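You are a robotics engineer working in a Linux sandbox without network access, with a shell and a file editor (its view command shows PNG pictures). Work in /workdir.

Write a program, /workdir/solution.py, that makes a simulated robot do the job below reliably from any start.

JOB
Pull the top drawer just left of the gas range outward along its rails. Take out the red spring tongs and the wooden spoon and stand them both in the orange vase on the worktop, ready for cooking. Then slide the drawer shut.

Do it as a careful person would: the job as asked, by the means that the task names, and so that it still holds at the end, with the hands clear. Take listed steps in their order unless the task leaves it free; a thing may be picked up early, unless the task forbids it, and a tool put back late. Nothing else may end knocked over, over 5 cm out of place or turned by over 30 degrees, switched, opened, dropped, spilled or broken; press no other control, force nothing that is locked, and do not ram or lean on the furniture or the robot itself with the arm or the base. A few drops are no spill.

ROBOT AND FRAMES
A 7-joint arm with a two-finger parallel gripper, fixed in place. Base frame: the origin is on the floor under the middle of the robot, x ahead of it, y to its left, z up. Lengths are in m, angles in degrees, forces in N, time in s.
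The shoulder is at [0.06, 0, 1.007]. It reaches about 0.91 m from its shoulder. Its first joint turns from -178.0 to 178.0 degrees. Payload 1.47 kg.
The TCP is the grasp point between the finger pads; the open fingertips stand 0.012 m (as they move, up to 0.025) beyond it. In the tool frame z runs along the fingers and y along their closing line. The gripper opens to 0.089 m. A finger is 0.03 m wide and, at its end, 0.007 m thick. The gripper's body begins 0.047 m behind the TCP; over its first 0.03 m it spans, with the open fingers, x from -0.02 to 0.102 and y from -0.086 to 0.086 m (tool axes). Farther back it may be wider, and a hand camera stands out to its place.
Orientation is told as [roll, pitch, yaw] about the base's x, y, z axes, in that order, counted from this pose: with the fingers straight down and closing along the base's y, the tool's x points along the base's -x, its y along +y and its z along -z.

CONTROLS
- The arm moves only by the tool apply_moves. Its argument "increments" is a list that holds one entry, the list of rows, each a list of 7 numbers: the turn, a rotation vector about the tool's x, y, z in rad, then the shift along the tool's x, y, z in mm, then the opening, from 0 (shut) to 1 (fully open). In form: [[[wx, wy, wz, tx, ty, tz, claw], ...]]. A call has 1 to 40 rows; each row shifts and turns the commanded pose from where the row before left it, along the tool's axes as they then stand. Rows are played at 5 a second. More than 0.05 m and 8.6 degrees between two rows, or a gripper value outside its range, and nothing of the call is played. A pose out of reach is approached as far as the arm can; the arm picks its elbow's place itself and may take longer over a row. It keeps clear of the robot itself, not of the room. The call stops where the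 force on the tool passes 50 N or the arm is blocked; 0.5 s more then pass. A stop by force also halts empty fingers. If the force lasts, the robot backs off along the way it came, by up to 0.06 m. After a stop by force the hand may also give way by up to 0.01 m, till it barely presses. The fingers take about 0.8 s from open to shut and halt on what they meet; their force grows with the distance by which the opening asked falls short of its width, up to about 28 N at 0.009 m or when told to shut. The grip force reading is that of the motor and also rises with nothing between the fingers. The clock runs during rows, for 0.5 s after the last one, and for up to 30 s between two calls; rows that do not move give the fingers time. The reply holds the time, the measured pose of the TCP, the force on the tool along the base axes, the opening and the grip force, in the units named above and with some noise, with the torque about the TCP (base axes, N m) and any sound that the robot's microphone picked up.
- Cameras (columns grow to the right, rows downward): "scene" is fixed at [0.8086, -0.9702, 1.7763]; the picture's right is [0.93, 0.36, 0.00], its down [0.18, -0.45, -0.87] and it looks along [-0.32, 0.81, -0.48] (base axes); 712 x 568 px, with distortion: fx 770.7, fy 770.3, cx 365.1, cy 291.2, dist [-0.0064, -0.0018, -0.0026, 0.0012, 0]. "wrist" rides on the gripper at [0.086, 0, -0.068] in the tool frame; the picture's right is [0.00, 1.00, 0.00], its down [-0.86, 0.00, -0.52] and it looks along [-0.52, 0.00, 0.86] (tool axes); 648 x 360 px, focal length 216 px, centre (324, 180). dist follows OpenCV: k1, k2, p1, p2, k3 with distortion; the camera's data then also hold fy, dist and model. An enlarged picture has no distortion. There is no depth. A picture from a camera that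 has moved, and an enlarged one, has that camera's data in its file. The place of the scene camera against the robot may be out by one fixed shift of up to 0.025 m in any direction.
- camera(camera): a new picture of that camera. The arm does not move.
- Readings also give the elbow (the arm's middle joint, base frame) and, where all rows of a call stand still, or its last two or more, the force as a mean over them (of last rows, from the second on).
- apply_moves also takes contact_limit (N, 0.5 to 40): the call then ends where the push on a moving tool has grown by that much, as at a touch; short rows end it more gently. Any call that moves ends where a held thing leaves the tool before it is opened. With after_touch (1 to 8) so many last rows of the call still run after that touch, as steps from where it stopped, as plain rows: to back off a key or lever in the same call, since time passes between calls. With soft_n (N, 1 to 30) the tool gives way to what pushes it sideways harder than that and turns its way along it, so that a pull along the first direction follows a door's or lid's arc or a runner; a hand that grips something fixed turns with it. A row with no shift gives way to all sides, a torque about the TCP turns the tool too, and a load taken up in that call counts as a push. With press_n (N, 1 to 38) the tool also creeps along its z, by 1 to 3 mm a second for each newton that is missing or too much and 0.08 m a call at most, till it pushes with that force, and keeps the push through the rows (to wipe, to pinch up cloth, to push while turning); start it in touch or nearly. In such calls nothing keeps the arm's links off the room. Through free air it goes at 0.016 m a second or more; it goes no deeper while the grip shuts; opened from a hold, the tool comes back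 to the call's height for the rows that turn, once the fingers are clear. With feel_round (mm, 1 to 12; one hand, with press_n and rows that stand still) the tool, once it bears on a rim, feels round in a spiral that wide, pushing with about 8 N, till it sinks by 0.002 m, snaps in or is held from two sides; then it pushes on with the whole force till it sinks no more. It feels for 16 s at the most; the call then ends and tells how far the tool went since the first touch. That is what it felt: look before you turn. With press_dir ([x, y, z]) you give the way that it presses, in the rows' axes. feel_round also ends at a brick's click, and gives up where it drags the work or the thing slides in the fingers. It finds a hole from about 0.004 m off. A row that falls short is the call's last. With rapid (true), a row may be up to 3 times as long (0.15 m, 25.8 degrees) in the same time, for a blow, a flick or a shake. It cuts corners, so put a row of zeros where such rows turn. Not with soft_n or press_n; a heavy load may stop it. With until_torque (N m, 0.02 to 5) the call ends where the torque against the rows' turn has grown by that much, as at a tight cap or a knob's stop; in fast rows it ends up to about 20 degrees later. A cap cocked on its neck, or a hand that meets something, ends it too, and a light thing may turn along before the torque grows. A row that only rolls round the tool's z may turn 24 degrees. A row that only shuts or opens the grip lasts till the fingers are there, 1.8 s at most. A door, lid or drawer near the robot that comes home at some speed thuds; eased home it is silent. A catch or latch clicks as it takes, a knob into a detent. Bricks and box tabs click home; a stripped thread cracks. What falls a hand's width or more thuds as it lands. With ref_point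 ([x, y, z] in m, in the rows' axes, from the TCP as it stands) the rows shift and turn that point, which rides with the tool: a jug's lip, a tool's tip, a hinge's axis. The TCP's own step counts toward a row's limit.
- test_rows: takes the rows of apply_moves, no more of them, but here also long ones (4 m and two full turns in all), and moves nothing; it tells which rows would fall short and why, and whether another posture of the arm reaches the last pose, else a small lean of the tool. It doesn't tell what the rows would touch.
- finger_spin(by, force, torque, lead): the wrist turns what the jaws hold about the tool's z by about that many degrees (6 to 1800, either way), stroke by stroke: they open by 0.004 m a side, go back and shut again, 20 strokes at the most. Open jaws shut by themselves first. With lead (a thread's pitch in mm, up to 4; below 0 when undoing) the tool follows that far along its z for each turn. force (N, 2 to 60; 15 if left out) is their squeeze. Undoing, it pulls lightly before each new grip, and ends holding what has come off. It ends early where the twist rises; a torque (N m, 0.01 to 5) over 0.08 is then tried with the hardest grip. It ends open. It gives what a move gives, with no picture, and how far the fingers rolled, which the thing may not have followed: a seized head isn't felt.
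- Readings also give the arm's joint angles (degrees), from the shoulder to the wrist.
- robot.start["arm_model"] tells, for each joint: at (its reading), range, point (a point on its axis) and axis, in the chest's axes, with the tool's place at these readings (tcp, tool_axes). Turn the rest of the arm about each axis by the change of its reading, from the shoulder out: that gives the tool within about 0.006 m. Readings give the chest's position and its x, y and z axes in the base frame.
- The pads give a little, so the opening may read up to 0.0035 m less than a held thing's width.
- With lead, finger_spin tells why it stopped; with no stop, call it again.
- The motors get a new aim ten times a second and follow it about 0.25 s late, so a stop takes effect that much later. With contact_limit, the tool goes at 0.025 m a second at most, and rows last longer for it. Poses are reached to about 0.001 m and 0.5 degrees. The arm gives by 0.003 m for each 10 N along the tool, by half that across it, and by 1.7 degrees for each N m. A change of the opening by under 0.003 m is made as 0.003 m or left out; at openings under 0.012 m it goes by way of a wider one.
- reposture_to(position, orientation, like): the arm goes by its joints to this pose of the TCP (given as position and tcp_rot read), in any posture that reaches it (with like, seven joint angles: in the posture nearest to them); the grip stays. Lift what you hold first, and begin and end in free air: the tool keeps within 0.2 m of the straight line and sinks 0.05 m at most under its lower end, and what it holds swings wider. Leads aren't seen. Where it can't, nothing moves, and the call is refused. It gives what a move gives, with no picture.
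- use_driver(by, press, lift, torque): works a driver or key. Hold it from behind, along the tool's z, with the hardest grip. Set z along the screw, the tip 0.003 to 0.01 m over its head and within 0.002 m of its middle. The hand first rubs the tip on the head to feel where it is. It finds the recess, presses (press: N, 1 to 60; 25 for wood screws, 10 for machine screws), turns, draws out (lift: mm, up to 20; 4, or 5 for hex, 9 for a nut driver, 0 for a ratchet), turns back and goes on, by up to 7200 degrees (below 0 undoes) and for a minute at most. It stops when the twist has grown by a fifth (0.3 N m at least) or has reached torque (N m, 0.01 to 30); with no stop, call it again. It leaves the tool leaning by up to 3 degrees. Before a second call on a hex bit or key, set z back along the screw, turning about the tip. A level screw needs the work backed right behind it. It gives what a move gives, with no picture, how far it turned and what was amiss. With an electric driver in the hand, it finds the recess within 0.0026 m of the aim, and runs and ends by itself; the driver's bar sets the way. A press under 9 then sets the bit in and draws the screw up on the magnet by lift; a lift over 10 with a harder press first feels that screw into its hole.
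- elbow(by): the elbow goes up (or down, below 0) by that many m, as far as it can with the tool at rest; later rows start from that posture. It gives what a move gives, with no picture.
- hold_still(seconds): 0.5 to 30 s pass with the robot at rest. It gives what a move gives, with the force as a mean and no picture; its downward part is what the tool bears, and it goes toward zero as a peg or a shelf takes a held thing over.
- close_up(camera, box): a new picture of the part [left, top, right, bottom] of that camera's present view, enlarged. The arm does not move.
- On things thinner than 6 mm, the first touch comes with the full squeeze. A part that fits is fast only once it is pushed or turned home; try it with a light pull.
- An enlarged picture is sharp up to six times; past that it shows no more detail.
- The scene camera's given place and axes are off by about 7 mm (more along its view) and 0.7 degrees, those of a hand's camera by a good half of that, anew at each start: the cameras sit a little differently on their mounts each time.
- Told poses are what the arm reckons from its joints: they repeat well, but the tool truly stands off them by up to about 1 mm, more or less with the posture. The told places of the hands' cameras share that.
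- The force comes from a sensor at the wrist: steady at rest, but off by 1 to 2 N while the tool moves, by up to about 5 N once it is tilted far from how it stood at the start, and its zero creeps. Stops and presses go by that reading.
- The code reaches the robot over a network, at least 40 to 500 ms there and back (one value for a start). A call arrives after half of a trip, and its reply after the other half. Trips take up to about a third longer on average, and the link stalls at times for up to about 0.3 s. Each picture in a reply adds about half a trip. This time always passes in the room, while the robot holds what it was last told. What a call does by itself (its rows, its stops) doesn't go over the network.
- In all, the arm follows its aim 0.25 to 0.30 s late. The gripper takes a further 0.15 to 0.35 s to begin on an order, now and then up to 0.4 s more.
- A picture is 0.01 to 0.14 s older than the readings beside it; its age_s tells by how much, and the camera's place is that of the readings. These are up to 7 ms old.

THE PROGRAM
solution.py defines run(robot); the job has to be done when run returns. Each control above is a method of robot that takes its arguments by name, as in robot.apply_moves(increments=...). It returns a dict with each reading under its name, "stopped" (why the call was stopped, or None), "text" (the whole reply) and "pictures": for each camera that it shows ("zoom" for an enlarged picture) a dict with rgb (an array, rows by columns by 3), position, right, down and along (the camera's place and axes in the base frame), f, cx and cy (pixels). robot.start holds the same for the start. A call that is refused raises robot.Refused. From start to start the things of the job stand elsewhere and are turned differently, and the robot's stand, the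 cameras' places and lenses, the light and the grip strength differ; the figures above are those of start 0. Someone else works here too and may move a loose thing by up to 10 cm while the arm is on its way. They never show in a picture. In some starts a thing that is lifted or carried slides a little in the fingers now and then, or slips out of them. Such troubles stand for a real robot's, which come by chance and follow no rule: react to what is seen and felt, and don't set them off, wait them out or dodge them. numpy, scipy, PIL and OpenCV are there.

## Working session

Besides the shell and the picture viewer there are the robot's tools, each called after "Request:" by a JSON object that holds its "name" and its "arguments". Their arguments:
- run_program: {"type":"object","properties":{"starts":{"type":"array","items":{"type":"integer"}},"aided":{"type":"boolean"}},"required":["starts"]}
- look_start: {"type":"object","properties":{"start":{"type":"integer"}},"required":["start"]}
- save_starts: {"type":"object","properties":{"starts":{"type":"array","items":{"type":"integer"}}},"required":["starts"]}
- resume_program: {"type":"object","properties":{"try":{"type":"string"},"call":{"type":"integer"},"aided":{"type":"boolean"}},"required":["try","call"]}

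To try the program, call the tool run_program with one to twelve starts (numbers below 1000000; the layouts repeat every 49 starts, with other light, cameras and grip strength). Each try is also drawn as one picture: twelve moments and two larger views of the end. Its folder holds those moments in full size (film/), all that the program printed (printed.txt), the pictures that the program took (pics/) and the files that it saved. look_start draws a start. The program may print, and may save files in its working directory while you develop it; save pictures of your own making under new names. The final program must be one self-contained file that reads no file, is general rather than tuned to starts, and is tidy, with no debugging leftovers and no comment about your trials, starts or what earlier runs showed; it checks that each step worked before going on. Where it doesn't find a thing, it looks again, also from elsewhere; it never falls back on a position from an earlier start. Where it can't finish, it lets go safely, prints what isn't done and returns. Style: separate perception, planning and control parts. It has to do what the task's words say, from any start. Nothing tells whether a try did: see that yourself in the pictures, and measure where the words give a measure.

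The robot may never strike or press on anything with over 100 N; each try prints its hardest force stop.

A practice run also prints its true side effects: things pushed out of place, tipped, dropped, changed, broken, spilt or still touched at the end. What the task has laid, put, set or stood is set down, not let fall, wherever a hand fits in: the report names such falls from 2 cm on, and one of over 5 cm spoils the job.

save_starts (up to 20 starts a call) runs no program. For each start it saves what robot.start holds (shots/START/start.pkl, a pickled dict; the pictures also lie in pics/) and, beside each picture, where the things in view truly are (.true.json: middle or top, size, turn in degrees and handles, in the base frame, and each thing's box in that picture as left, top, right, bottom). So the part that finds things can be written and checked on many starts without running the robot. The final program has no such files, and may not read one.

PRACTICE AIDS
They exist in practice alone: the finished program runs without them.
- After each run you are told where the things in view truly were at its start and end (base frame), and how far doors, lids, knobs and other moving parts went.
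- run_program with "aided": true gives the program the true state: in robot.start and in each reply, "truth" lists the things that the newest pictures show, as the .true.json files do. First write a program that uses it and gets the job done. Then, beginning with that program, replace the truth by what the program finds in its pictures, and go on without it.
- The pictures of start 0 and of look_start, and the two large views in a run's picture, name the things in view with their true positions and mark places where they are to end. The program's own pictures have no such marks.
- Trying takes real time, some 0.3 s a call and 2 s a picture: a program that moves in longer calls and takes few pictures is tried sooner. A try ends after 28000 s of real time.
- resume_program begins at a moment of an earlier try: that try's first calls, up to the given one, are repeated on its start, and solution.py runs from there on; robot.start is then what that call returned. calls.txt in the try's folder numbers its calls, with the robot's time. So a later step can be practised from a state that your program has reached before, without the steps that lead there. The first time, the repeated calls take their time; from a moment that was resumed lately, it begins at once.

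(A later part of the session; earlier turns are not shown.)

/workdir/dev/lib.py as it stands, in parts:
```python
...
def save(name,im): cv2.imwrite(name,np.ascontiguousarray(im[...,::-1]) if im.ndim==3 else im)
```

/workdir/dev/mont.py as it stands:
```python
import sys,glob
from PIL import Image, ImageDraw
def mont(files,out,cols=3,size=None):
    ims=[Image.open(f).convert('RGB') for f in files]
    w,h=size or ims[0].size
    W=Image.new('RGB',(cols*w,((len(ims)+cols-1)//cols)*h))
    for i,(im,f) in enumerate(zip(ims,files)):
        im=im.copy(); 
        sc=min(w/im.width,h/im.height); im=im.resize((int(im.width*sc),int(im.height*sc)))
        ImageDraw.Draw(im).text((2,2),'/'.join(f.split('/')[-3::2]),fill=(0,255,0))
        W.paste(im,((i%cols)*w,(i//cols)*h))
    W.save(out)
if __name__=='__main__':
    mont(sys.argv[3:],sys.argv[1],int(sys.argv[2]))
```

Request:
{"name": "run_program", "arguments": {"starts": [14,20,25,26,34,41,2,5,6,7,37,43], "aided": true}}

```text
start 14: the program ran to its end; ended at 96 s after 54 calls; force stops 0; side effects: none; picture: runs/013_start14/film.png
truly, at the start (base frame, m): pan cabinet right drawer middle [0.246, 0.659, 0.77], slid to 0.0 (shut 0.0, open 0.4); vase middle [0.118, 0.776, 1.0], turned 141.0 degrees
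truly, at the end (base frame, m): pan cabinet right drawer middle [0.246, 0.659, 0.77], slid to 0.0 (shut 0.0, open 0.4); tongs middle [0.11, 0.791, 1.064], turned 49.0 degrees; vase middle [0.118, 0.776, 1.0], turned 140.0 degrees; pan cabinet right door middle [0.245, 0.479, 0.411], turned to 0.0 degrees (shut 0.0, open 100.0); rubber glove middle [-0.145, 0.458, 0.905]
truly, parts that move: pan cabinet right drawer slides from 0 (shut) to 400 (open) mm: 0 at the start, 0 to 238.9 on the way, 0 at the end; left front burner knob turns from 0 (shut) to 180 (open) degrees: 0 at the start, 0 to 0 on the way, 0 at the end; left rear burner knob turns from 0 (shut) to 180 (open) degrees: 0 at the start, 0 to 0 on the way, 0 at the end; pan cabinet right door turns from 0 (shut) to 100 (open) degrees: 0 at the start, 0 to 0 on the way, 0 at the end

t stand L215 y-27 t30 c1 r12 dz3.1 w7.6 slip [11 15] [11 17] short -2 foot 0.928 no grip on the wooden spoon is within reach

start 20: the program ran to its end; ended at 223 s after 116 calls; force stops 0; side effects: none; picture: runs/013_start20/film.png
truly, at the start (base frame, m): pan cabinet right drawer middle [0.64, 0.363, 0.77], slid to 0.0 (shut 0.0, open 0.4); vase middle [0.573, 0.586, 1.0], turned -23.0 degrees
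truly, at the end (base frame, m): pan cabinet right drawer middle [0.64, 0.363, 0.77], slid to 0.0 (shut 0.0, open 0.4); tongs middle [0.555, 0.592, 1.063], turned 105.0 degrees; vase middle [0.573, 0.586, 1.0], turned -23.0 degrees; wooden spoon middle [0.722, 0.088, 0.953], turned -70.0 degrees; pan cabinet right door middle [0.512, 0.236, 0.411], turned to 0.0 degrees (shut 0.0, open 100.0); extra large burner cap middle [0.882, 0.037, 0.931], turned -45.0 degrees
truly, parts that move: pan cabinet right drawer slides from 0 (shut) to 400 (open) mm: 0 at the start, 0 to 264.7 on the way, 0 at the end; left front burner knob turns from 0 (shut) to 180 (open) degrees: 0 at the start, 0 to 0 on the way, 0 at the end; left rear burner knob turns from 0 (shut) to 180 (open) degrees: 0 at the start, 0 to 0 on the way, 0 at the end; pan cabinet right door turns from 0 (shut) to 100 (open) degrees: 0 at the start, 0 to 0 on the way, 0 at the end; pan cabinet left drawer slides from 0 (shut) to 400 (open) mm: 0 at the start, 0 to 0 on the way, 0 at the end

t lay L95 y14 t-20 c-1 r24 dz0.1 w4.0 slip [0 0] [0 0] 
t stand L195 y25 t-0 c-1 r0 dz-1.1 w4.0 slip [0 0] [0 0] short -1 foot 0.928 
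w lay L195 y0 t-0 c1 r0 dz-0.3 w10.8 slip [ 0 -1] [0 0] 
w stand L200 y0 t-0 c1 r0 dz-0.8 w11.6 slip [0 0] [ 1 -2] short 190 short 216 short 222 short 224 foot 1.161

start 25: the program ran to its end; ended at 328 s after 177 calls; force stops 0; side effects: none; picture: runs/013_start25/film.png
truly, at the start (base frame, m): pan cabinet right drawer middle [0.64, 0.434, 0.77], slid to 0.0 (shut 0.0, open 0.4); vase middle [0.52, 0.391, 1.0], turned 139.0 degrees
truly, at the end (base frame, m): pan cabinet right drawer middle [0.64, 0.434, 0.77], slid to 0.0 (shut 0.0, open 0.4); tongs middle [0.534, 0.401, 1.064], turned -32.0 degrees; vase middle [0.52, 0.391, 1.0], turned 139.0 degrees; wooden spoon middle [0.514, 0.412, 1.06], turned 64.0 degrees; turner middle [0.614, 0.516, 0.742], turned 45.0 degrees; pan cabinet right door middle [0.512, 0.307, 0.411], turned to 0.0 degrees (shut 0.0, open 100.0)
truly, parts that move: pan cabinet right drawer slides from 0 (shut) to 400 (open) mm: 0 at the start, 0 to 291.8 on the way, 0 at the end; left front burner knob turns from 0 (shut) to 180 (open) degrees: 0 at the start, 0 to 0 on the way, 0 at the end; left rear burner knob turns from 0 (shut) to 180 (open) degrees: 0 at the start, 0 to 0 on the way, 0 at the end; pan cabinet right door turns from 0 (shut) to 100 (open) degrees: 0 at the start, 0 to 0 on the way, 0 at the end; pan cabinet left drawer slides from 0 (shut) to 400 (open) mm: 0 at the start, 0 to 0 on the way, 0 at the end

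t drag L135 y18 t-20 c-1 r12 dz-0.5 w4.1 
t lay L135 y18 t-10 c-1 r0 dz-0.3 w4.1 slip [-2  8] [-2  6] 
t stand L215 y-27 t-20 c1 r0 dz-1.5 w5.5 The tongs: stopped in row 4: the held thing left the tool; the commanded pose is now the measured one
LIES [0.21 0.21 0.93] tilt 0 [0.914, 0.944] 
t stand L215 y-27 t-20 c1 r0 dz-0.9 w5.5 slip [0 2] [-1  3] short 5 foot 0.928 
w drag L135 y0 t-10 c-1 r0 dz0.5 w11.6 
w lay L95 y0 t-10 c1 r0 dz-0.0 w12.5 The wooden spoon: stopped in row 4: the held thing left the tool; the commanded pose is now the measured one
LIES [-0.06 -0.01  0.74] tilt 13 [0.727, 0.754] 
w lay L95 y0 t-10 c1 r0 dz-0.6 w12.5 slip [0 1] [0 0] 
w stand L200 y0 t-10 c1 r0 dz-1.7 w11.9 slip [-1  1] [0 0] short -1 foot 0.912

start 26: the program ran to its end; ended at 233 s after 138 calls; force stops 0; side effects: none; picture: runs/013_start26/film.png
truly, at the start (base frame, m): pan cabinet right drawer middle [0.428, 0.575, 0.77], slid to 0.0 (shut 0.0, open 0.4); vase middle [0.48, 0.685, 1.0], turned 31.0 degrees
truly, at the end (base frame, m): pan cabinet right drawer middle [0.428, 0.575, 0.77], slid to 0.0 (shut 0.0, open 0.4); tongs middle [0.48, 0.704, 1.059], turned 25.0 degrees; vase middle [0.48, 0.686, 1.0], turned 32.0 degrees; wooden spoon middle [0.462, 0.675, 1.057], turned -148.0 degrees; rubber glove middle [0.01, 0.709, 0.905]; left front burner knob middle [0.484, 0.16, 0.866], turned to 0.0 degrees (shut 0.0, open 180.0); pan cabinet right door middle [0.3, 0.448, 0.411], turned to 0.0 degrees (shut 0.0, open 100.0)
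truly, parts that move: pan cabinet right drawer slides from 0 (shut) to 400 (open) mm: 0 at the start, 0 to 247.5 on the way, 0 at the end; left front burner knob turns from 0 (shut) to 180 (open) degrees: 0 at the start, 0 to 0 on the way, 0 at the end; left rear burner knob turns from 0 (shut) to 180 (open) degrees: 0 at the start, 0 to 0 on the way, 0 at the end; pan cabinet right door turns from 0 (shut) to 100 (open) degrees: 0 at the start, 0 to 0 on the way, 0 at the end; pan cabinet left drawer slides from 0 (shut) to 400 (open) mm: 0 at the start, 0 to 0 on the way, 0 at the end

t lay L95 y14 t-30 c-1 r12 dz-1.7 w4.1 slip [2 5] [1 2] 
t stand L195 y-25 t-0 c-1 r0 dz-2.9 w4.1 slip [-1 18] [-1 23] short -3 foot 0.928 
w lay L15 y0 t-20 c-1 r0 dz-1.5 w12.4 slip [26 45] [15 25] 
w stand L200 y0 t-0 c1 r0 dz-2.4 w11.6 slip [4 0] [5 0] short 33 short 61 short 38 short 61 foot 1.039

start 34: the program ran to its end; ended at 254 s after 132 calls; force stops 0; side effects: none; picture: runs/013_start34/film.png
truly, at the start (base frame, m): pan cabinet right drawer middle [0.428, 0.646, 0.77], slid to 0.0 (shut 0.0, open 0.4); vase middle [0.556, 0.621, 1.0], turned -17.0 degrees; left front burner knob middle [0.484, 0.231, 0.866], turned to 0.0 degrees (shut 0.0, open 180.0)
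truly, at the end (base frame, m): pan cabinet right drawer middle [0.428, 0.646, 0.77], slid to 0.0 (shut 0.0, open 0.4); tongs middle [0.562, 0.638, 1.063], turned 11.0 degrees; vase middle [0.556, 0.621, 1.0], turned -17.0 degrees; wooden spoon middle [0.536, 0.633, 1.06], turned 99.0 degrees; rubber glove middle [0.009, 0.78, 0.905]; left front burner knob middle [0.484, 0.231, 0.866], turned to 0.0 degrees (shut 0.0, open 180.0); pan cabinet right door middle [0.3, 0.519, 0.411], turned to 0.0 degrees (shut 0.0, open 100.0)
truly, parts that move: pan cabinet right drawer slides from 0 (shut) to 400 (open) mm: 0 at the start, 0 to 295.6 on the way, 0 at the end; left front burner knob turns from 0 (shut) to 180 (open) degrees: 0 at the start, 0 to 0 on the way, 0 at the end; left rear burner knob turns from 0 (shut) to 180 (open) degrees: 0 at the start, 0 to 0 on the way, 0 at the end; pan cabinet right door turns from 0 (shut) to 100 (open) degrees: 0 at the start, 0 to 0 on the way, 0 at the end; pan cabinet left drawer slides from 0 (shut) to 400 (open) mm: 0 at the start, 0 to 0 on the way, 0 at the end

t drag L135 y18 t-10 c-1 r24 dz-2.1 w3.8 
t lay L115 y16 t-0 c-1 r0 dz0.1 w3.8 slip [-1  0] [ 0 -1] 
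t stand L195 y-25 t-0 c-1 r0 dz-1.5 w3.8 slip [0 2] [-1  2] short -2 foot 0.928 
w lay L75 y0 t-30 c-1 r0 dz-0.6 w12.3 slip [1 1] [0 1] 
w stand L200 y0 t-10 c-1 r0 dz-0.5 w11.9 slip [1 1] [0 0] short -2 foot 0.911

start 41: the program ran to its end; ended at 250 s after 135 calls; force stops 0; side effects: none; picture: runs/013_start41/film.png
truly, at the start (base frame, m): pan cabinet right drawer middle [0.428, 0.575, 0.77], slid to 0.0 (shut 0.0, open 0.4); vase middle [0.515, 0.636, 1.0], turned -112.0 degrees
truly, at the end (base frame, m): pan cabinet right drawer middle [0.428, 0.575, 0.77], slid to 0.0 (shut 0.0, open 0.4); tongs middle [0.509, 0.652, 1.06], turned 93.0 degrees; vase middle [0.515, 0.636, 1.0], turned -112.0 degrees; wooden spoon middle [0.437, 0.598, 1.133], turned -153.0 degrees; rubber glove middle [0.01, 0.709, 0.905]; left front burner knob middle [0.484, 0.16, 0.866], turned to 0.0 degrees (shut 0.0, open 180.0); pan cabinet right door middle [0.3, 0.448, 0.411], turned to 0.0 degrees (shut 0.0, open 100.0)
truly, parts that move: pan cabinet right drawer slides from 0 (shut) to 400 (open) mm: 0 at the start, 0 to 249.9 on the way, 0 at the end; left front burner knob turns from 0 (shut) to 180 (open) degrees: 0 at the start, 0 to 0 on the way, 0 at the end; pan cabinet right door turns from 0 (shut) to 100 (open) degrees: 0 at the start, 0 to 0 on the way, 0 at the end; left rear burner knob turns from 0 (shut) to 180 (open) degrees: 0 at the start, 0 to 0 on the way, 0 at the end; plate cupboard right door turns from 0 (shut) to 100 (open) degrees: 0 at the start, 0 to 0 on the way, 0 at the end; pan cabinet left drawer slides from 0 (shut) to 400 (open) mm: 0 at the start, 0 to 0 on the way, 0 at the end

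t stand L250 y-30 t-0 c-1 r0 dz0.6 w5.2 slip [3 0] [2 0] short -0 foot 0.927 
w drag L55 y0 t-0 c1 r0 dz-0.3 w12.5 
w lay L135 y0 t-20 c-1 r0 dz1.3 w11.6 slip [-1  1] [-2 -1] 
w stand L200 y0 t-0 c-1 r0 dz-0.8 w11.2 slip [ 0 -4] [ 0 -5] short 39 short 47 short 51 short 48 foot 1.035

start 2: the program ran to its end; ended at 191 s after 101 calls; force stops 0; side effects: none; picture: runs/013_start2/film.png
truly, at the start (base frame, m): pan cabinet right drawer middle [0.447, 0.659, 0.77], slid to 0.0 (shut 0.0, open 0.4); vase middle [0.274, 0.735, 1.0], turned -153.0 degrees; rubber glove middle [0.055, 0.458, 0.905]
truly, at the end (base frame, m): pan cabinet right drawer middle [0.447, 0.659, 0.77], slid to 0.0 (shut 0.0, open 0.4); tongs middle [0.257, 0.733, 1.062], turned 107.0 degrees; vase middle [0.274, 0.735, 1.0], turned -154.0 degrees; wooden spoon middle [0.281, 0.716, 1.057], turned -65.0 degrees; left front burner knob middle [0.779, 0.405, 0.866], turned to 0.0 degrees (shut 0.0, open 180.0); rubber glove middle [0.055, 0.458, 0.905]; pan cabinet right door middle [0.445, 0.479, 0.411], turned to 0.0 degrees (shut 0.0, open 100.0)
truly, parts that move: pan cabinet right drawer slides from 0 (shut) to 400 (open) mm: 0 at the start, 0 to 380.7 on the way, 0 at the end; left front burner knob turns from 0 (shut) to 180 (open) degrees: 0 at the start, 0 to 0 on the way, 0 at the end; left rear burner knob turns from 0 (shut) to 180 (open) degrees: 0 at the start, 0 to 0 on the way, 0 at the end; pan cabinet right door turns from 0 (shut) to 100 (open) degrees: 0 at the start, 0 to 0 on the way, 0 at the end; pan cabinet left drawer slides from 0 (shut) to 400 (open) mm: 0 at the start, 0 to 0 on the way, 0 at the end

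t drag L135 y18 t-0 c-1 r0 dz0.1 w4.0 
t stand L195 y25 t-0 c-1 r0 The tongs: MOVED 0.059 at z 0.79

t stand L195 y25 t-10 c-1 r24 dz-1.7 w4.0 slip [1 0] [1 0] short -2 foot 0.928 
w stand L200 y0 t-0 c1 r0 dz-0.1 w11.5 slip [0 0] [0 0] short 32 short 51 short -2 foot 0.909

start 5: the program ran to its end; ended at 162 s after 93 calls; force stops 0; side effects: none; picture: runs/013_start5/film.png
truly, at the start (base frame, m): pan cabinet right drawer middle [0.197, 0.809, 0.77], slid to 0.0 (shut 0.0, open 0.4); vase middle [0.103, 0.828, 1.0], turned 7.0 degrees
truly, at the end (base frame, m): pan cabinet right drawer middle [0.197, 0.809, 0.77], slid to 0.0 (shut 0.0, open 0.4); tongs middle [0.087, 0.839, 1.063], turned 100.0 degrees; vase middle [0.103, 0.828, 1.0], turned 7.0 degrees; wooden spoon middle [0.106, 0.803, 1.061], turned -140.0 degrees; pan cabinet right door middle [0.195, 0.629, 0.411], turned to 0.0 degrees (shut 0.0, open 100.0); rubber glove middle [-0.195, 0.608, 0.905]
truly, parts that move: pan cabinet right drawer slides from 0 (shut) to 400 (open) mm: 0 at the start, 0 to 385.3 on the way, 0 at the end; left front burner knob turns from 0 (shut) to 180 (open) degrees: 0 at the start, 0 to 0 on the way, 0 at the end; left rear burner knob turns from 0 (shut) to 180 (open) degrees: 0 at the start, 0 to 0 on the way, 0 at the end; pan cabinet right door turns from 0 (shut) to 100 (open) degrees: 0 at the start, 0 to 0 on the way, 0 at the end

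t stand L195 y25 t-0 c-1 r0 dz-0.7 w4.2 slip [6 9] [ 5 12] short -1 foot 0.928 
w stand L200 y0 t-0 c-1 r0 dz-0.8 w11.8 The wooden spoon: stopped in row 15: the held thing left the tool; the commanded pose is now the measured one
LIES [-0.15  0.01  0.74] tilt 13 [0.727, 0.754] 
w stand L200 y0 t-0 c-1 r0 dz0.2 w12.2 slip [0 0] [0 0] short 24 short -0 foot 0.911

start 6: the program ran to its end; ended at 194 s after 113 calls; force stops 0; side effects: none; picture: runs/013_start6/film.png
truly, at the start (base frame, m): pan cabinet right drawer middle [0.646, -0.499, 0.77], slid to 0.0 (shut 0.0, open 0.4); vase middle [0.528, -0.445, 1.0], turned -92.0 degrees
truly, at the end (base frame, m): pan cabinet right drawer middle [0.646, -0.499, 0.77], slid to 0.0 (shut 0.0, open 0.4); tongs middle [0.546, -0.444, 1.063], turned -59.0 degrees; vase middle [0.528, -0.445, 1.0], turned -92.0 degrees; wooden spoon middle [0.524, -0.419, 1.076], turned 60.0 degrees; left front burner knob middle [0.231, -0.554, 0.866], turned to 0.0 degrees (shut 0.0, open 180.0); pan cabinet right door middle [0.519, -0.371, 0.411], turned to 0.0 degrees (shut 0.0, open 100.0)
truly, parts that move: pan cabinet right drawer slides from 0 (shut) to 400 (open) mm: 0 at the start, 0 to 388 on the way, 0 at the end; pan cabinet left drawer slides from 0 (shut) to 400 (open) mm: 0 at the start, 0 to 0 on the way, 0 at the end; left front burner knob turns from 0 (shut) to 180 (open) degrees: 0 at the start, 0 to 0 on the way, 0 at the end; pan cabinet right door turns from 0 (shut) to 100 (open) degrees: 0 at the start, 0 to 0 on the way, 0 at the end; left rear burner knob turns from 0 (shut) to 180 (open) degrees: 0 at the start, 0 to 0 on the way, 0 at the end

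t drag L135 y18 t-10 c-1 r0 dz-0.3 w3.9 
t stand L195 y25 t-10 c1 r0 dz0.4 w3.9 slip [0 0] [0 1] short -1 foot 0.928 
w drag L115 y0 t-0 c-1 r0 dz-0.3 w12.1 
w stand L200 y0 t-0 c-1 r0 dz-0.0 w12.1 slip [1 0] [-1  0] short 34 short -1 foot 0.934

start 7: the program ran to its end; ended at 145 s after 78 calls; force stops 0; side effects: none; picture: runs/013_start7/film.png
truly, at the start (base frame, m): pan cabinet right drawer middle [0.759, 0.153, 0.77], slid to 0.0 (shut 0.0, open 0.4); vase middle [0.819, 0.009, 1.0], turned -71.0 degrees
truly, at the end (base frame, m): pan cabinet right drawer middle [0.759, 0.153, 0.77], slid to 0.0 (shut 0.0, open 0.4); tongs middle [0.836, 0.017, 1.061], turned -9.0 degrees; vase middle [0.819, 0.009, 1.0], turned -71.0 degrees; wooden spoon middle [0.798, -0.001, 1.06], turned -106.0 degrees; rubber glove middle [0.558, 0.545, 0.905]; left front burner knob middle [0.505, -0.179, 0.866], turned to 0.0 degrees (shut 0.0, open 180.0); pan cabinet right door middle [0.579, 0.155, 0.411], turned to 0.0 degrees (shut 0.0, open 100.0)
truly, parts that move: pan cabinet right drawer slides from 0 (shut) to 400 (open) mm: 0 at the start, 0 to 386.3 on the way, 0 at the end; left front burner knob turns from 0 (shut) to 180 (open) degrees: 0 at the start, 0 to 0 on the way, 0 at the end; pan cabinet right door turns from 0 (shut) to 100 (open) degrees: 0 at the start, 0 to 0 on the way, 0 at the end; left rear burner knob turns from 0 (shut) to 180 (open) degrees: 0 at the start, 0 to 0 on the way, 0 at the end

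t stand L195 y25 t-0 c-1 r12 dz-1.2 w3.9 slip [2 0] [3 0] short -0 foot 0.927 
w stand L200 y0 t-10 c-1 r0 dz-0.4 w11.2 slip [ 1 -1] [0 0] short 32 short -1 foot 0.91

start 37: the program ran to its end; ended at 43 s after 27 calls; force stops 0; side effects: none; picture: runs/013_start37/film.png
truly, at the start (base frame, m): pan cabinet right drawer middle [0.609, 0.403, 0.77], slid to 0.0 (shut 0.0, open 0.4); vase middle [0.689, 0.316, 1.0], turned -36.0 degrees
truly, at the end (base frame, m): pan cabinet right drawer middle [0.609, 0.403, 0.77], slid to 0.0 (shut 0.0, open 0.4); vase middle [0.689, 0.316, 1.0], turned -36.0 degrees; left front burner knob middle [0.355, 0.071, 0.866], turned to 0.0 degrees (shut 0.0, open 180.0); pan cabinet right door middle [0.429, 0.404, 0.411], turned to 0.0 degrees (shut 0.0, open 100.0); rubber glove middle [0.408, 0.795, 0.905]
truly, parts that move: pan cabinet right drawer slides from 0 (shut) to 400 (open) mm: 0 at the start, 0 to 240.1 on the way, 0 at the end; left front burner knob turns from 0 (shut) to 180 (open) degrees: 0 at the start, 0 to 0 on the way, 0 at the end; pan cabinet right door turns from 0 (shut) to 100 (open) degrees: 0 at the start, 0 to 0 on the way, 0 at the end; left rear burner knob turns from 0 (shut) to 180 (open) degrees: 0 at the start, 0 to 0 on the way, 0 at the end
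no grip on the tongs is within reach
no grip on the wooden spoon is within reach

start 43: the program ran to its end; ended at 151 s after 73 calls; force stops 0; side effects: none; picture: runs/013_start43/film.png
truly, at the start (base frame, m): pan cabinet right drawer middle [0.357, 0.716, 0.77], slid to 0.0 (shut 0.0, open 0.4); vase middle [0.447, 0.708, 1.0], turned -156.0 degrees
truly, at the end (base frame, m): pan cabinet right drawer middle [0.357, 0.716, 0.77], slid to 0.0 (shut 0.0, open 0.4); tongs middle [0.525, 0.759, 0.747], turned 39.0 degrees; vase middle [0.447, 0.708, 1.0], turned -156.0 degrees; wooden spoon middle [0.465, 0.715, 1.057], turned 23.0 degrees; left front burner knob middle [0.413, 0.302, 0.866], turned to 0.0 degrees (shut 0.0, open 180.0); pan cabinet right door middle [0.229, 0.59, 0.411], turned to 0.0 degrees (shut 0.0, open 100.0)
truly, parts that move: pan cabinet right drawer slides from 0 (shut) to 400 (open) mm: 0 at the start, 0 to 295.4 on the way, 0 at the end; left front burner knob turns from 0 (shut) to 180 (open) degrees: 0 at the start, 0 to 0 on the way, 0 at the end; left rear burner knob turns from 0 (shut) to 180 (open) degrees: 0 at the start, 0 to 0 on the way, 0 at the end; pan cabinet right door turns from 0 (shut) to 100 (open) degrees: 0 at the start, 0 to 0 on the way, 0 at the end
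no grip on the tongs is within reach

w lay L15 y0 t-0 c-1 r0 dz-0.4 w13.0 slip [-1  0] [-1  0] 
w stand L200 y0 t-0 c-1 r0 dz-1.0 w12.2 slip [2 1] [2 0] short -0 foot 0.915
```

```bash
cd /workdir
for s in 20 41; do echo == $s; grep -v repos runs/013_start$s/calls.log | awk '/TAG hover wrist/{n++} n==2' | head -22 | cut -c1-150; done
python dev/mont.py /tmp/v/a.png 4 $(for s in 20 41 26; do ls runs/013_start$s/pics/*zoom.png | tail -3;  ls runs/013_start$s/pics/*scene.png | tail -1; done) && python -c "
from PIL import Image
im=Image.open('/tmp/v/a.png'); im.resize((im.width*2//3,im.height*2//3)).save('/tmp/v/a.png')"
```

```text
== 20
TAG hover wrist
TAG hover zoom
  #91 apply t186  [0.5213, 0.5134, 1.2993] F [0.1, 0.2, -0.8] w 0.0116 q [175, -46, -92, 101, 16, -49, -65]    
  #92 apply t187  [0.5223, 0.5129, 1.2981] F [0.0, 0.1, -0.8] w 0.0116 q [175, -48, -90, 101, 16, -49, -67]  {'contact_limit': 3}  
  #93 apply t188  [0.5227, 0.5114, 1.3286] F [0.3, -0.1, -0.7] w 0.0116 q [175, -40, -94, 98, 19, -45, -62]    
  #94 apply t190  [0.5249, 0.5117, 1.3239] F [0.3, 0.1, -0.5] w 0.0116 q [175, -41, -94, 98, 18, -45, -62]  {'contact_limit': 3}  
  #95 apply t191  [0.5255, 0.5109, 1.3368] F [-0.5, 0.4, -1.1] w 0.0116 q [175, -42, -91, 96, 22, -44, -68]    
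  #96 apply t192  [0.5278, 0.5115, 1.3312] F [-0.1, 0.4, -1.0] w 0.0116 q [175, -42, -91, 96, 22, -44, -68]  {'contact_limit': 3}  
  #97 apply t193  [0.5281, 0.5095, 1.3422] F [0.2, 0.4, -0.9] w 0.0116 q [175, -41, -91, 95, 24, -42, -68]    
  #98 apply t194  [0.5305, 0.5102, 1.3337] F [0.0, 0.1, -0.7] w 0.0116 q [175, -42, -90, 96, 24, -43, -70]  {'contact_limit': 3}  
  #99 apply t196  [0.5305, 0.5102, 1.3338] F [-0.1, 0.3, -0.5] w 0.026 q [175, -42, -90, 96, 24, -43, -70]    
  #100 apply t198  [0.4608, 0.4315, 1.3652] F [-0.1, 0.0, -0.6] w 0.026 q [147, -37, -64, 115, 34, -46, -69]    
TAG stood wrist
TAG stood zoom
  #103 apply t201  [0.4611, 0.4315, 1.3652] F [0.1, -0.3, -0.8] w 0.0364 q [147, -37, -65, 115, 34, -46, -69]    
TAG pregrip wrist
  #109 apply t209  [0.2908, -0.0144, 0.8076] F [-0.3, 0.5, 0.4] w 0.036 q [66, -30, -114, 152, 19, 64, -31]    
  #110 apply t212  [0.2901, 0.012, 0.7934] F [-0.7, 0.2, 0.4] w 0.036 q [69, -33, -115, 155, 20, 58, -31]  {'contact_limit': 8}  
  #111 apply t213  [0.2902, 0.0122, 0.7938] F [1.1, 1.4, 2.2] w 0.012 q [69, -33, -115, 155, 19, 58, -32]    
  #112 apply t217  [0.46, 0.1824, 0.7938] F [-7.1, -6.8, 5.6] w 0.012 q [114, -54, -115, 138, 32, 31, -15]    
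  #113 apply t220  [0.4774, 0.1997, 0.7938] F [0.4, 0.6, 0.3] w 0.012 q [119, -55, -116, 134, 33, 30, -14]  {'contact_limit': 10} STOP stopped in row 
  #114 apply t221  [0.4774, 0.1997, 0.7938] F [-0.2, 0.4, 0.4] w 0.0356 q [119, -55, -116, 134, 33, 30, -14]    
== 41
TAG hover wrist
TAG hover zoom
  #101 apply t189  [0.4581, 0.5662, 1.2992] F [0.1, -0.4, 0.0] w 0.0104 q [57, 7, 3, 96, -136, 39, -41]    
  #102 apply t196  [0.5013, 0.6038, 1.1561] F [0.5, -0.5, 0.5] w 0.0104 q [55, 21, 4, 92, -134, 36, -37]  {'contact_limit': 3} STOP stopped in row 10:
  #103 apply t198  [0.4877, 0.6152, 1.1781] F [-0.8, -0.2, 0.9] w 0.0104 q [56, 20, 4, 91, -134, 35, -46]    
  #104 apply t200  [0.4887, 0.6143, 1.1632] F [-0.2, -0.7, 0.5] w 0.0104 q [56, 21, 4, 93, -138, 38, -44]  {'contact_limit': 3} STOP stopped in row 3:
  #105 apply t202  [0.5053, 0.6039, 1.1781] F [0.5, -0.5, 1.3] w 0.0104 q [53, 20, 4, 89, -130, 31, -42]    
  #106 apply t204  [0.5056, 0.6037, 1.1679] F [0.3, -0.6, 0.6] w 0.0108 q [53, 20, 5, 90, -132, 31, -39]  {'contact_limit': 3} STOP stopped in row 3: 
  #107 apply t206  [0.485, 0.61, 1.1761] F [-0.5, -0.3, 0.1] w 0.0108 q [56, 19, 5, 94, -139, 40, -39]    
  #108 apply t208  [0.4869, 0.6068, 1.1624] F [0.1, -0.2, 0.1] w 0.0108 q [56, 20, 5, 96, -142, 42, -37]  {'contact_limit': 3} STOP stopped in row 3: 
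  #109 apply t209  [0.4864, 0.607, 1.1622] F [0.0, -0.6, 0.2] w 0.0265 q [56, 20, 5, 96, -141, 43, -38]    
  #110 apply t211  [0.3993, 0.5479, 1.1932] F [0.1, -0.7, 0.2] w 0.0265 q [59, 1, 8, 116, -135, 46, -41]    
TAG stood wrist
TAG stood zoom
  #113 apply t214  [0.3996, 0.5482, 1.1935] F [0.0, -0.7, 0.6] w 0.0456 q [59, 1, 8, 116, -135, 46, -41]    
TAG pregrip wrist
  #117 apply t220  [0.018, 0.3737, 0.8948] F [-0.1, 0.1, 0.0] w 0.0456 q [86, 2, -9, 131, -144, -39, -85]    
  #118 apply t222  [0.0094, 0.3828, 0.8684] F [-0.4, 0.1, 0.2] w 0.0456 q [86, 6, -8, 131, -140, -35, -88]  {'contact_limit': 8}  
  #119 apply t223  [0.0109, 0.3843, 0.8687] F [2.9, 1.8, 0.3] w 0.0188 q [86, 6, -8, 131, -140, -35, -88]    
  #120 apply t226  [0.1004, 0.4738, 0.8686] F [-4.0, -9.3, 5.0] w 0.0188 q [78, 26, -11, 104, -141, -47, -92]    
  #121 apply t228  [0.1003, 0.4738, 0.8687] F [-0.1, 0.1, 0.2] w 0.0461 q [78, 26, -11, 104, -141, -47, -92]    
  #122 apply t230  [0.1237, 0.4575, 0.9316] F [0.2, 0.1, 0.3] w 0.0461 q [78, 19, -13, 102, -145, -55, -89]    
```

View /tmp/v/a.png

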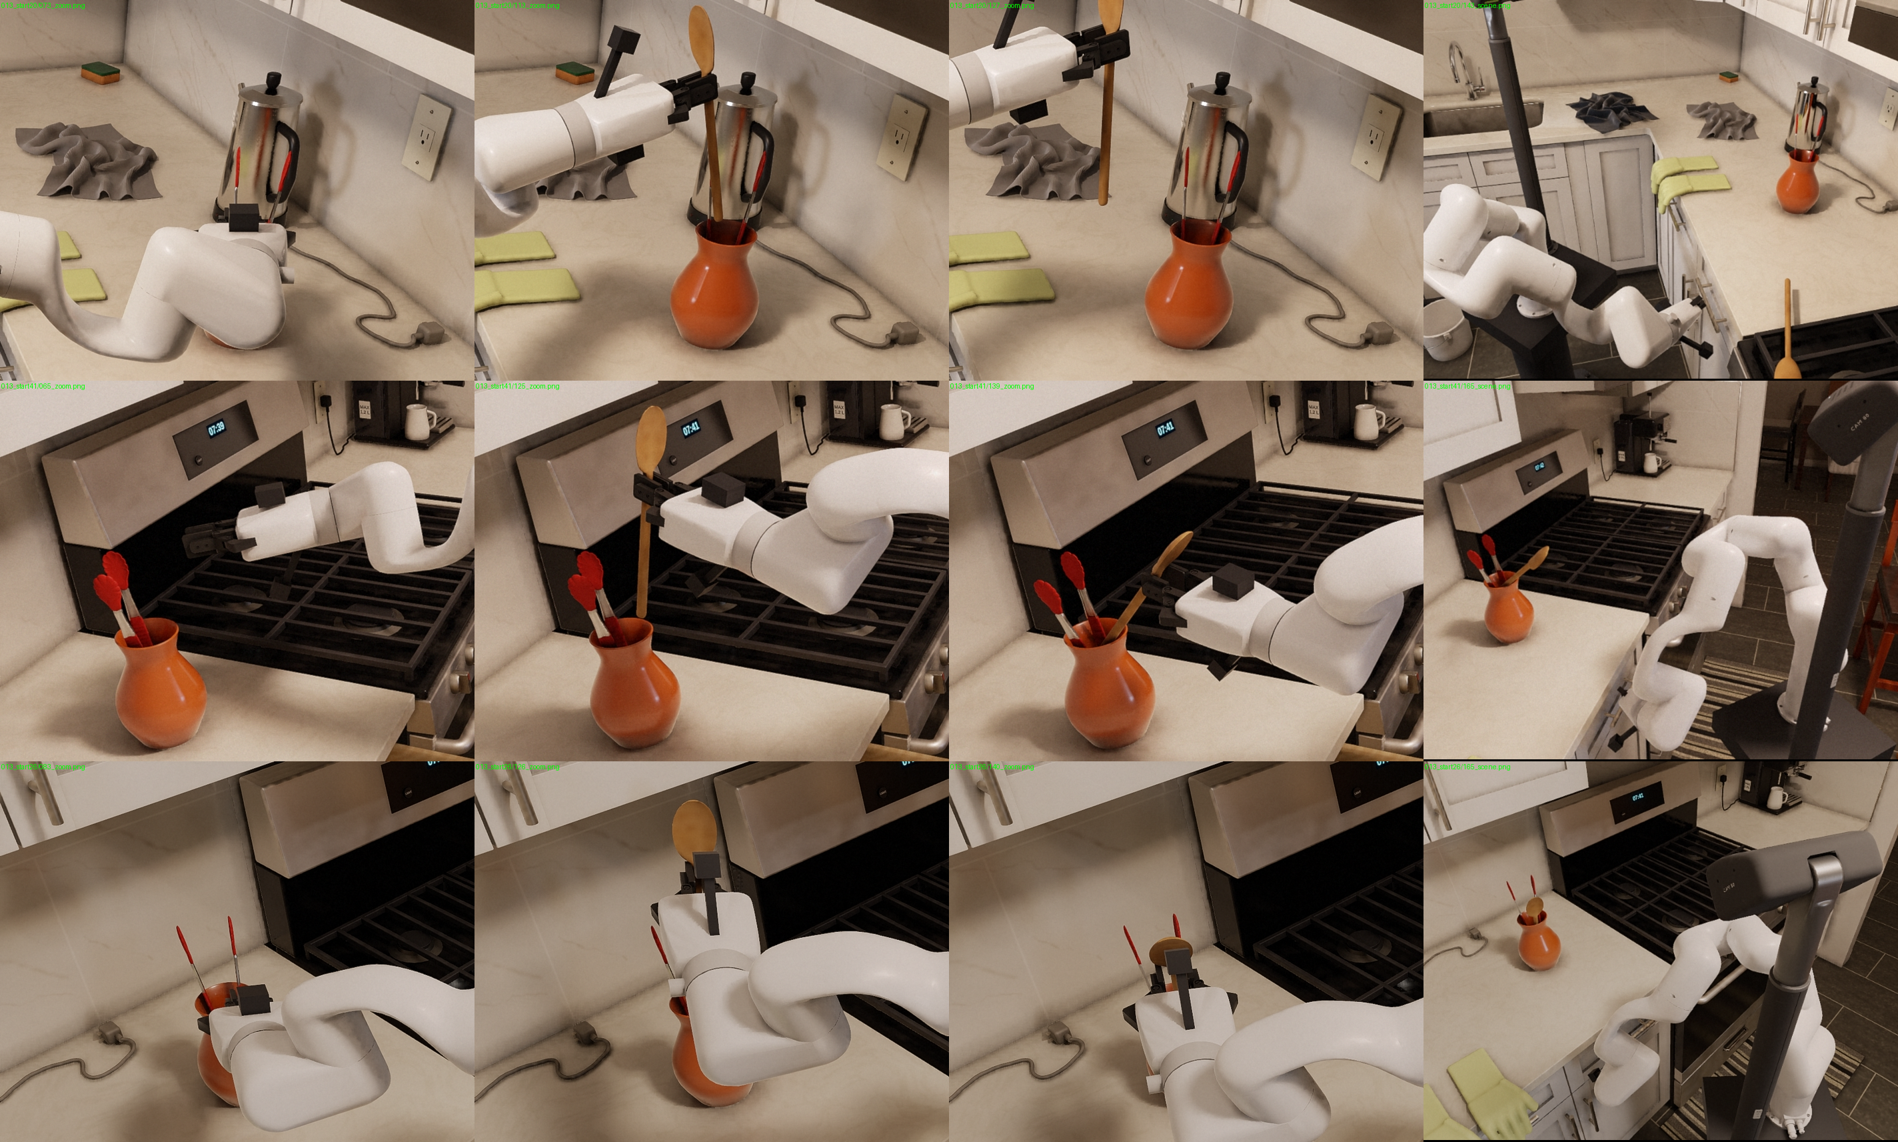

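```bash
cd /workdir && wc -l src/*.py dev/*.py
```

```text
   11 src/00_head.py
  123 src/10_geometry.py
  286 src/20_models.py
   85 src/30_view.py
  165 src/40_motion.py
   27 src/42_views.py
   74 src/45_drawer_plans.py
  347 src/47_utensil_plans.py
   75 src/60_control.py
  184 src/70_job.py
   43 dev/base.py
   20 dev/cases.py
   38 dev/kin0.py
   17 dev/lib.py
   14 dev/mont.py
   19 dev/p1.py
   22 dev/p2.py
   24 dev/p3.py
   22 dev/p4.py
   40 dev/p5.py
   18 dev/p6.py
  102 dev/p7.py
   70 dev/p8.py
   15 dev/plan_all.py
   25 dev/spy.py
   22 dev/survey.py
   13 dev/tri.py
 1901 total
```

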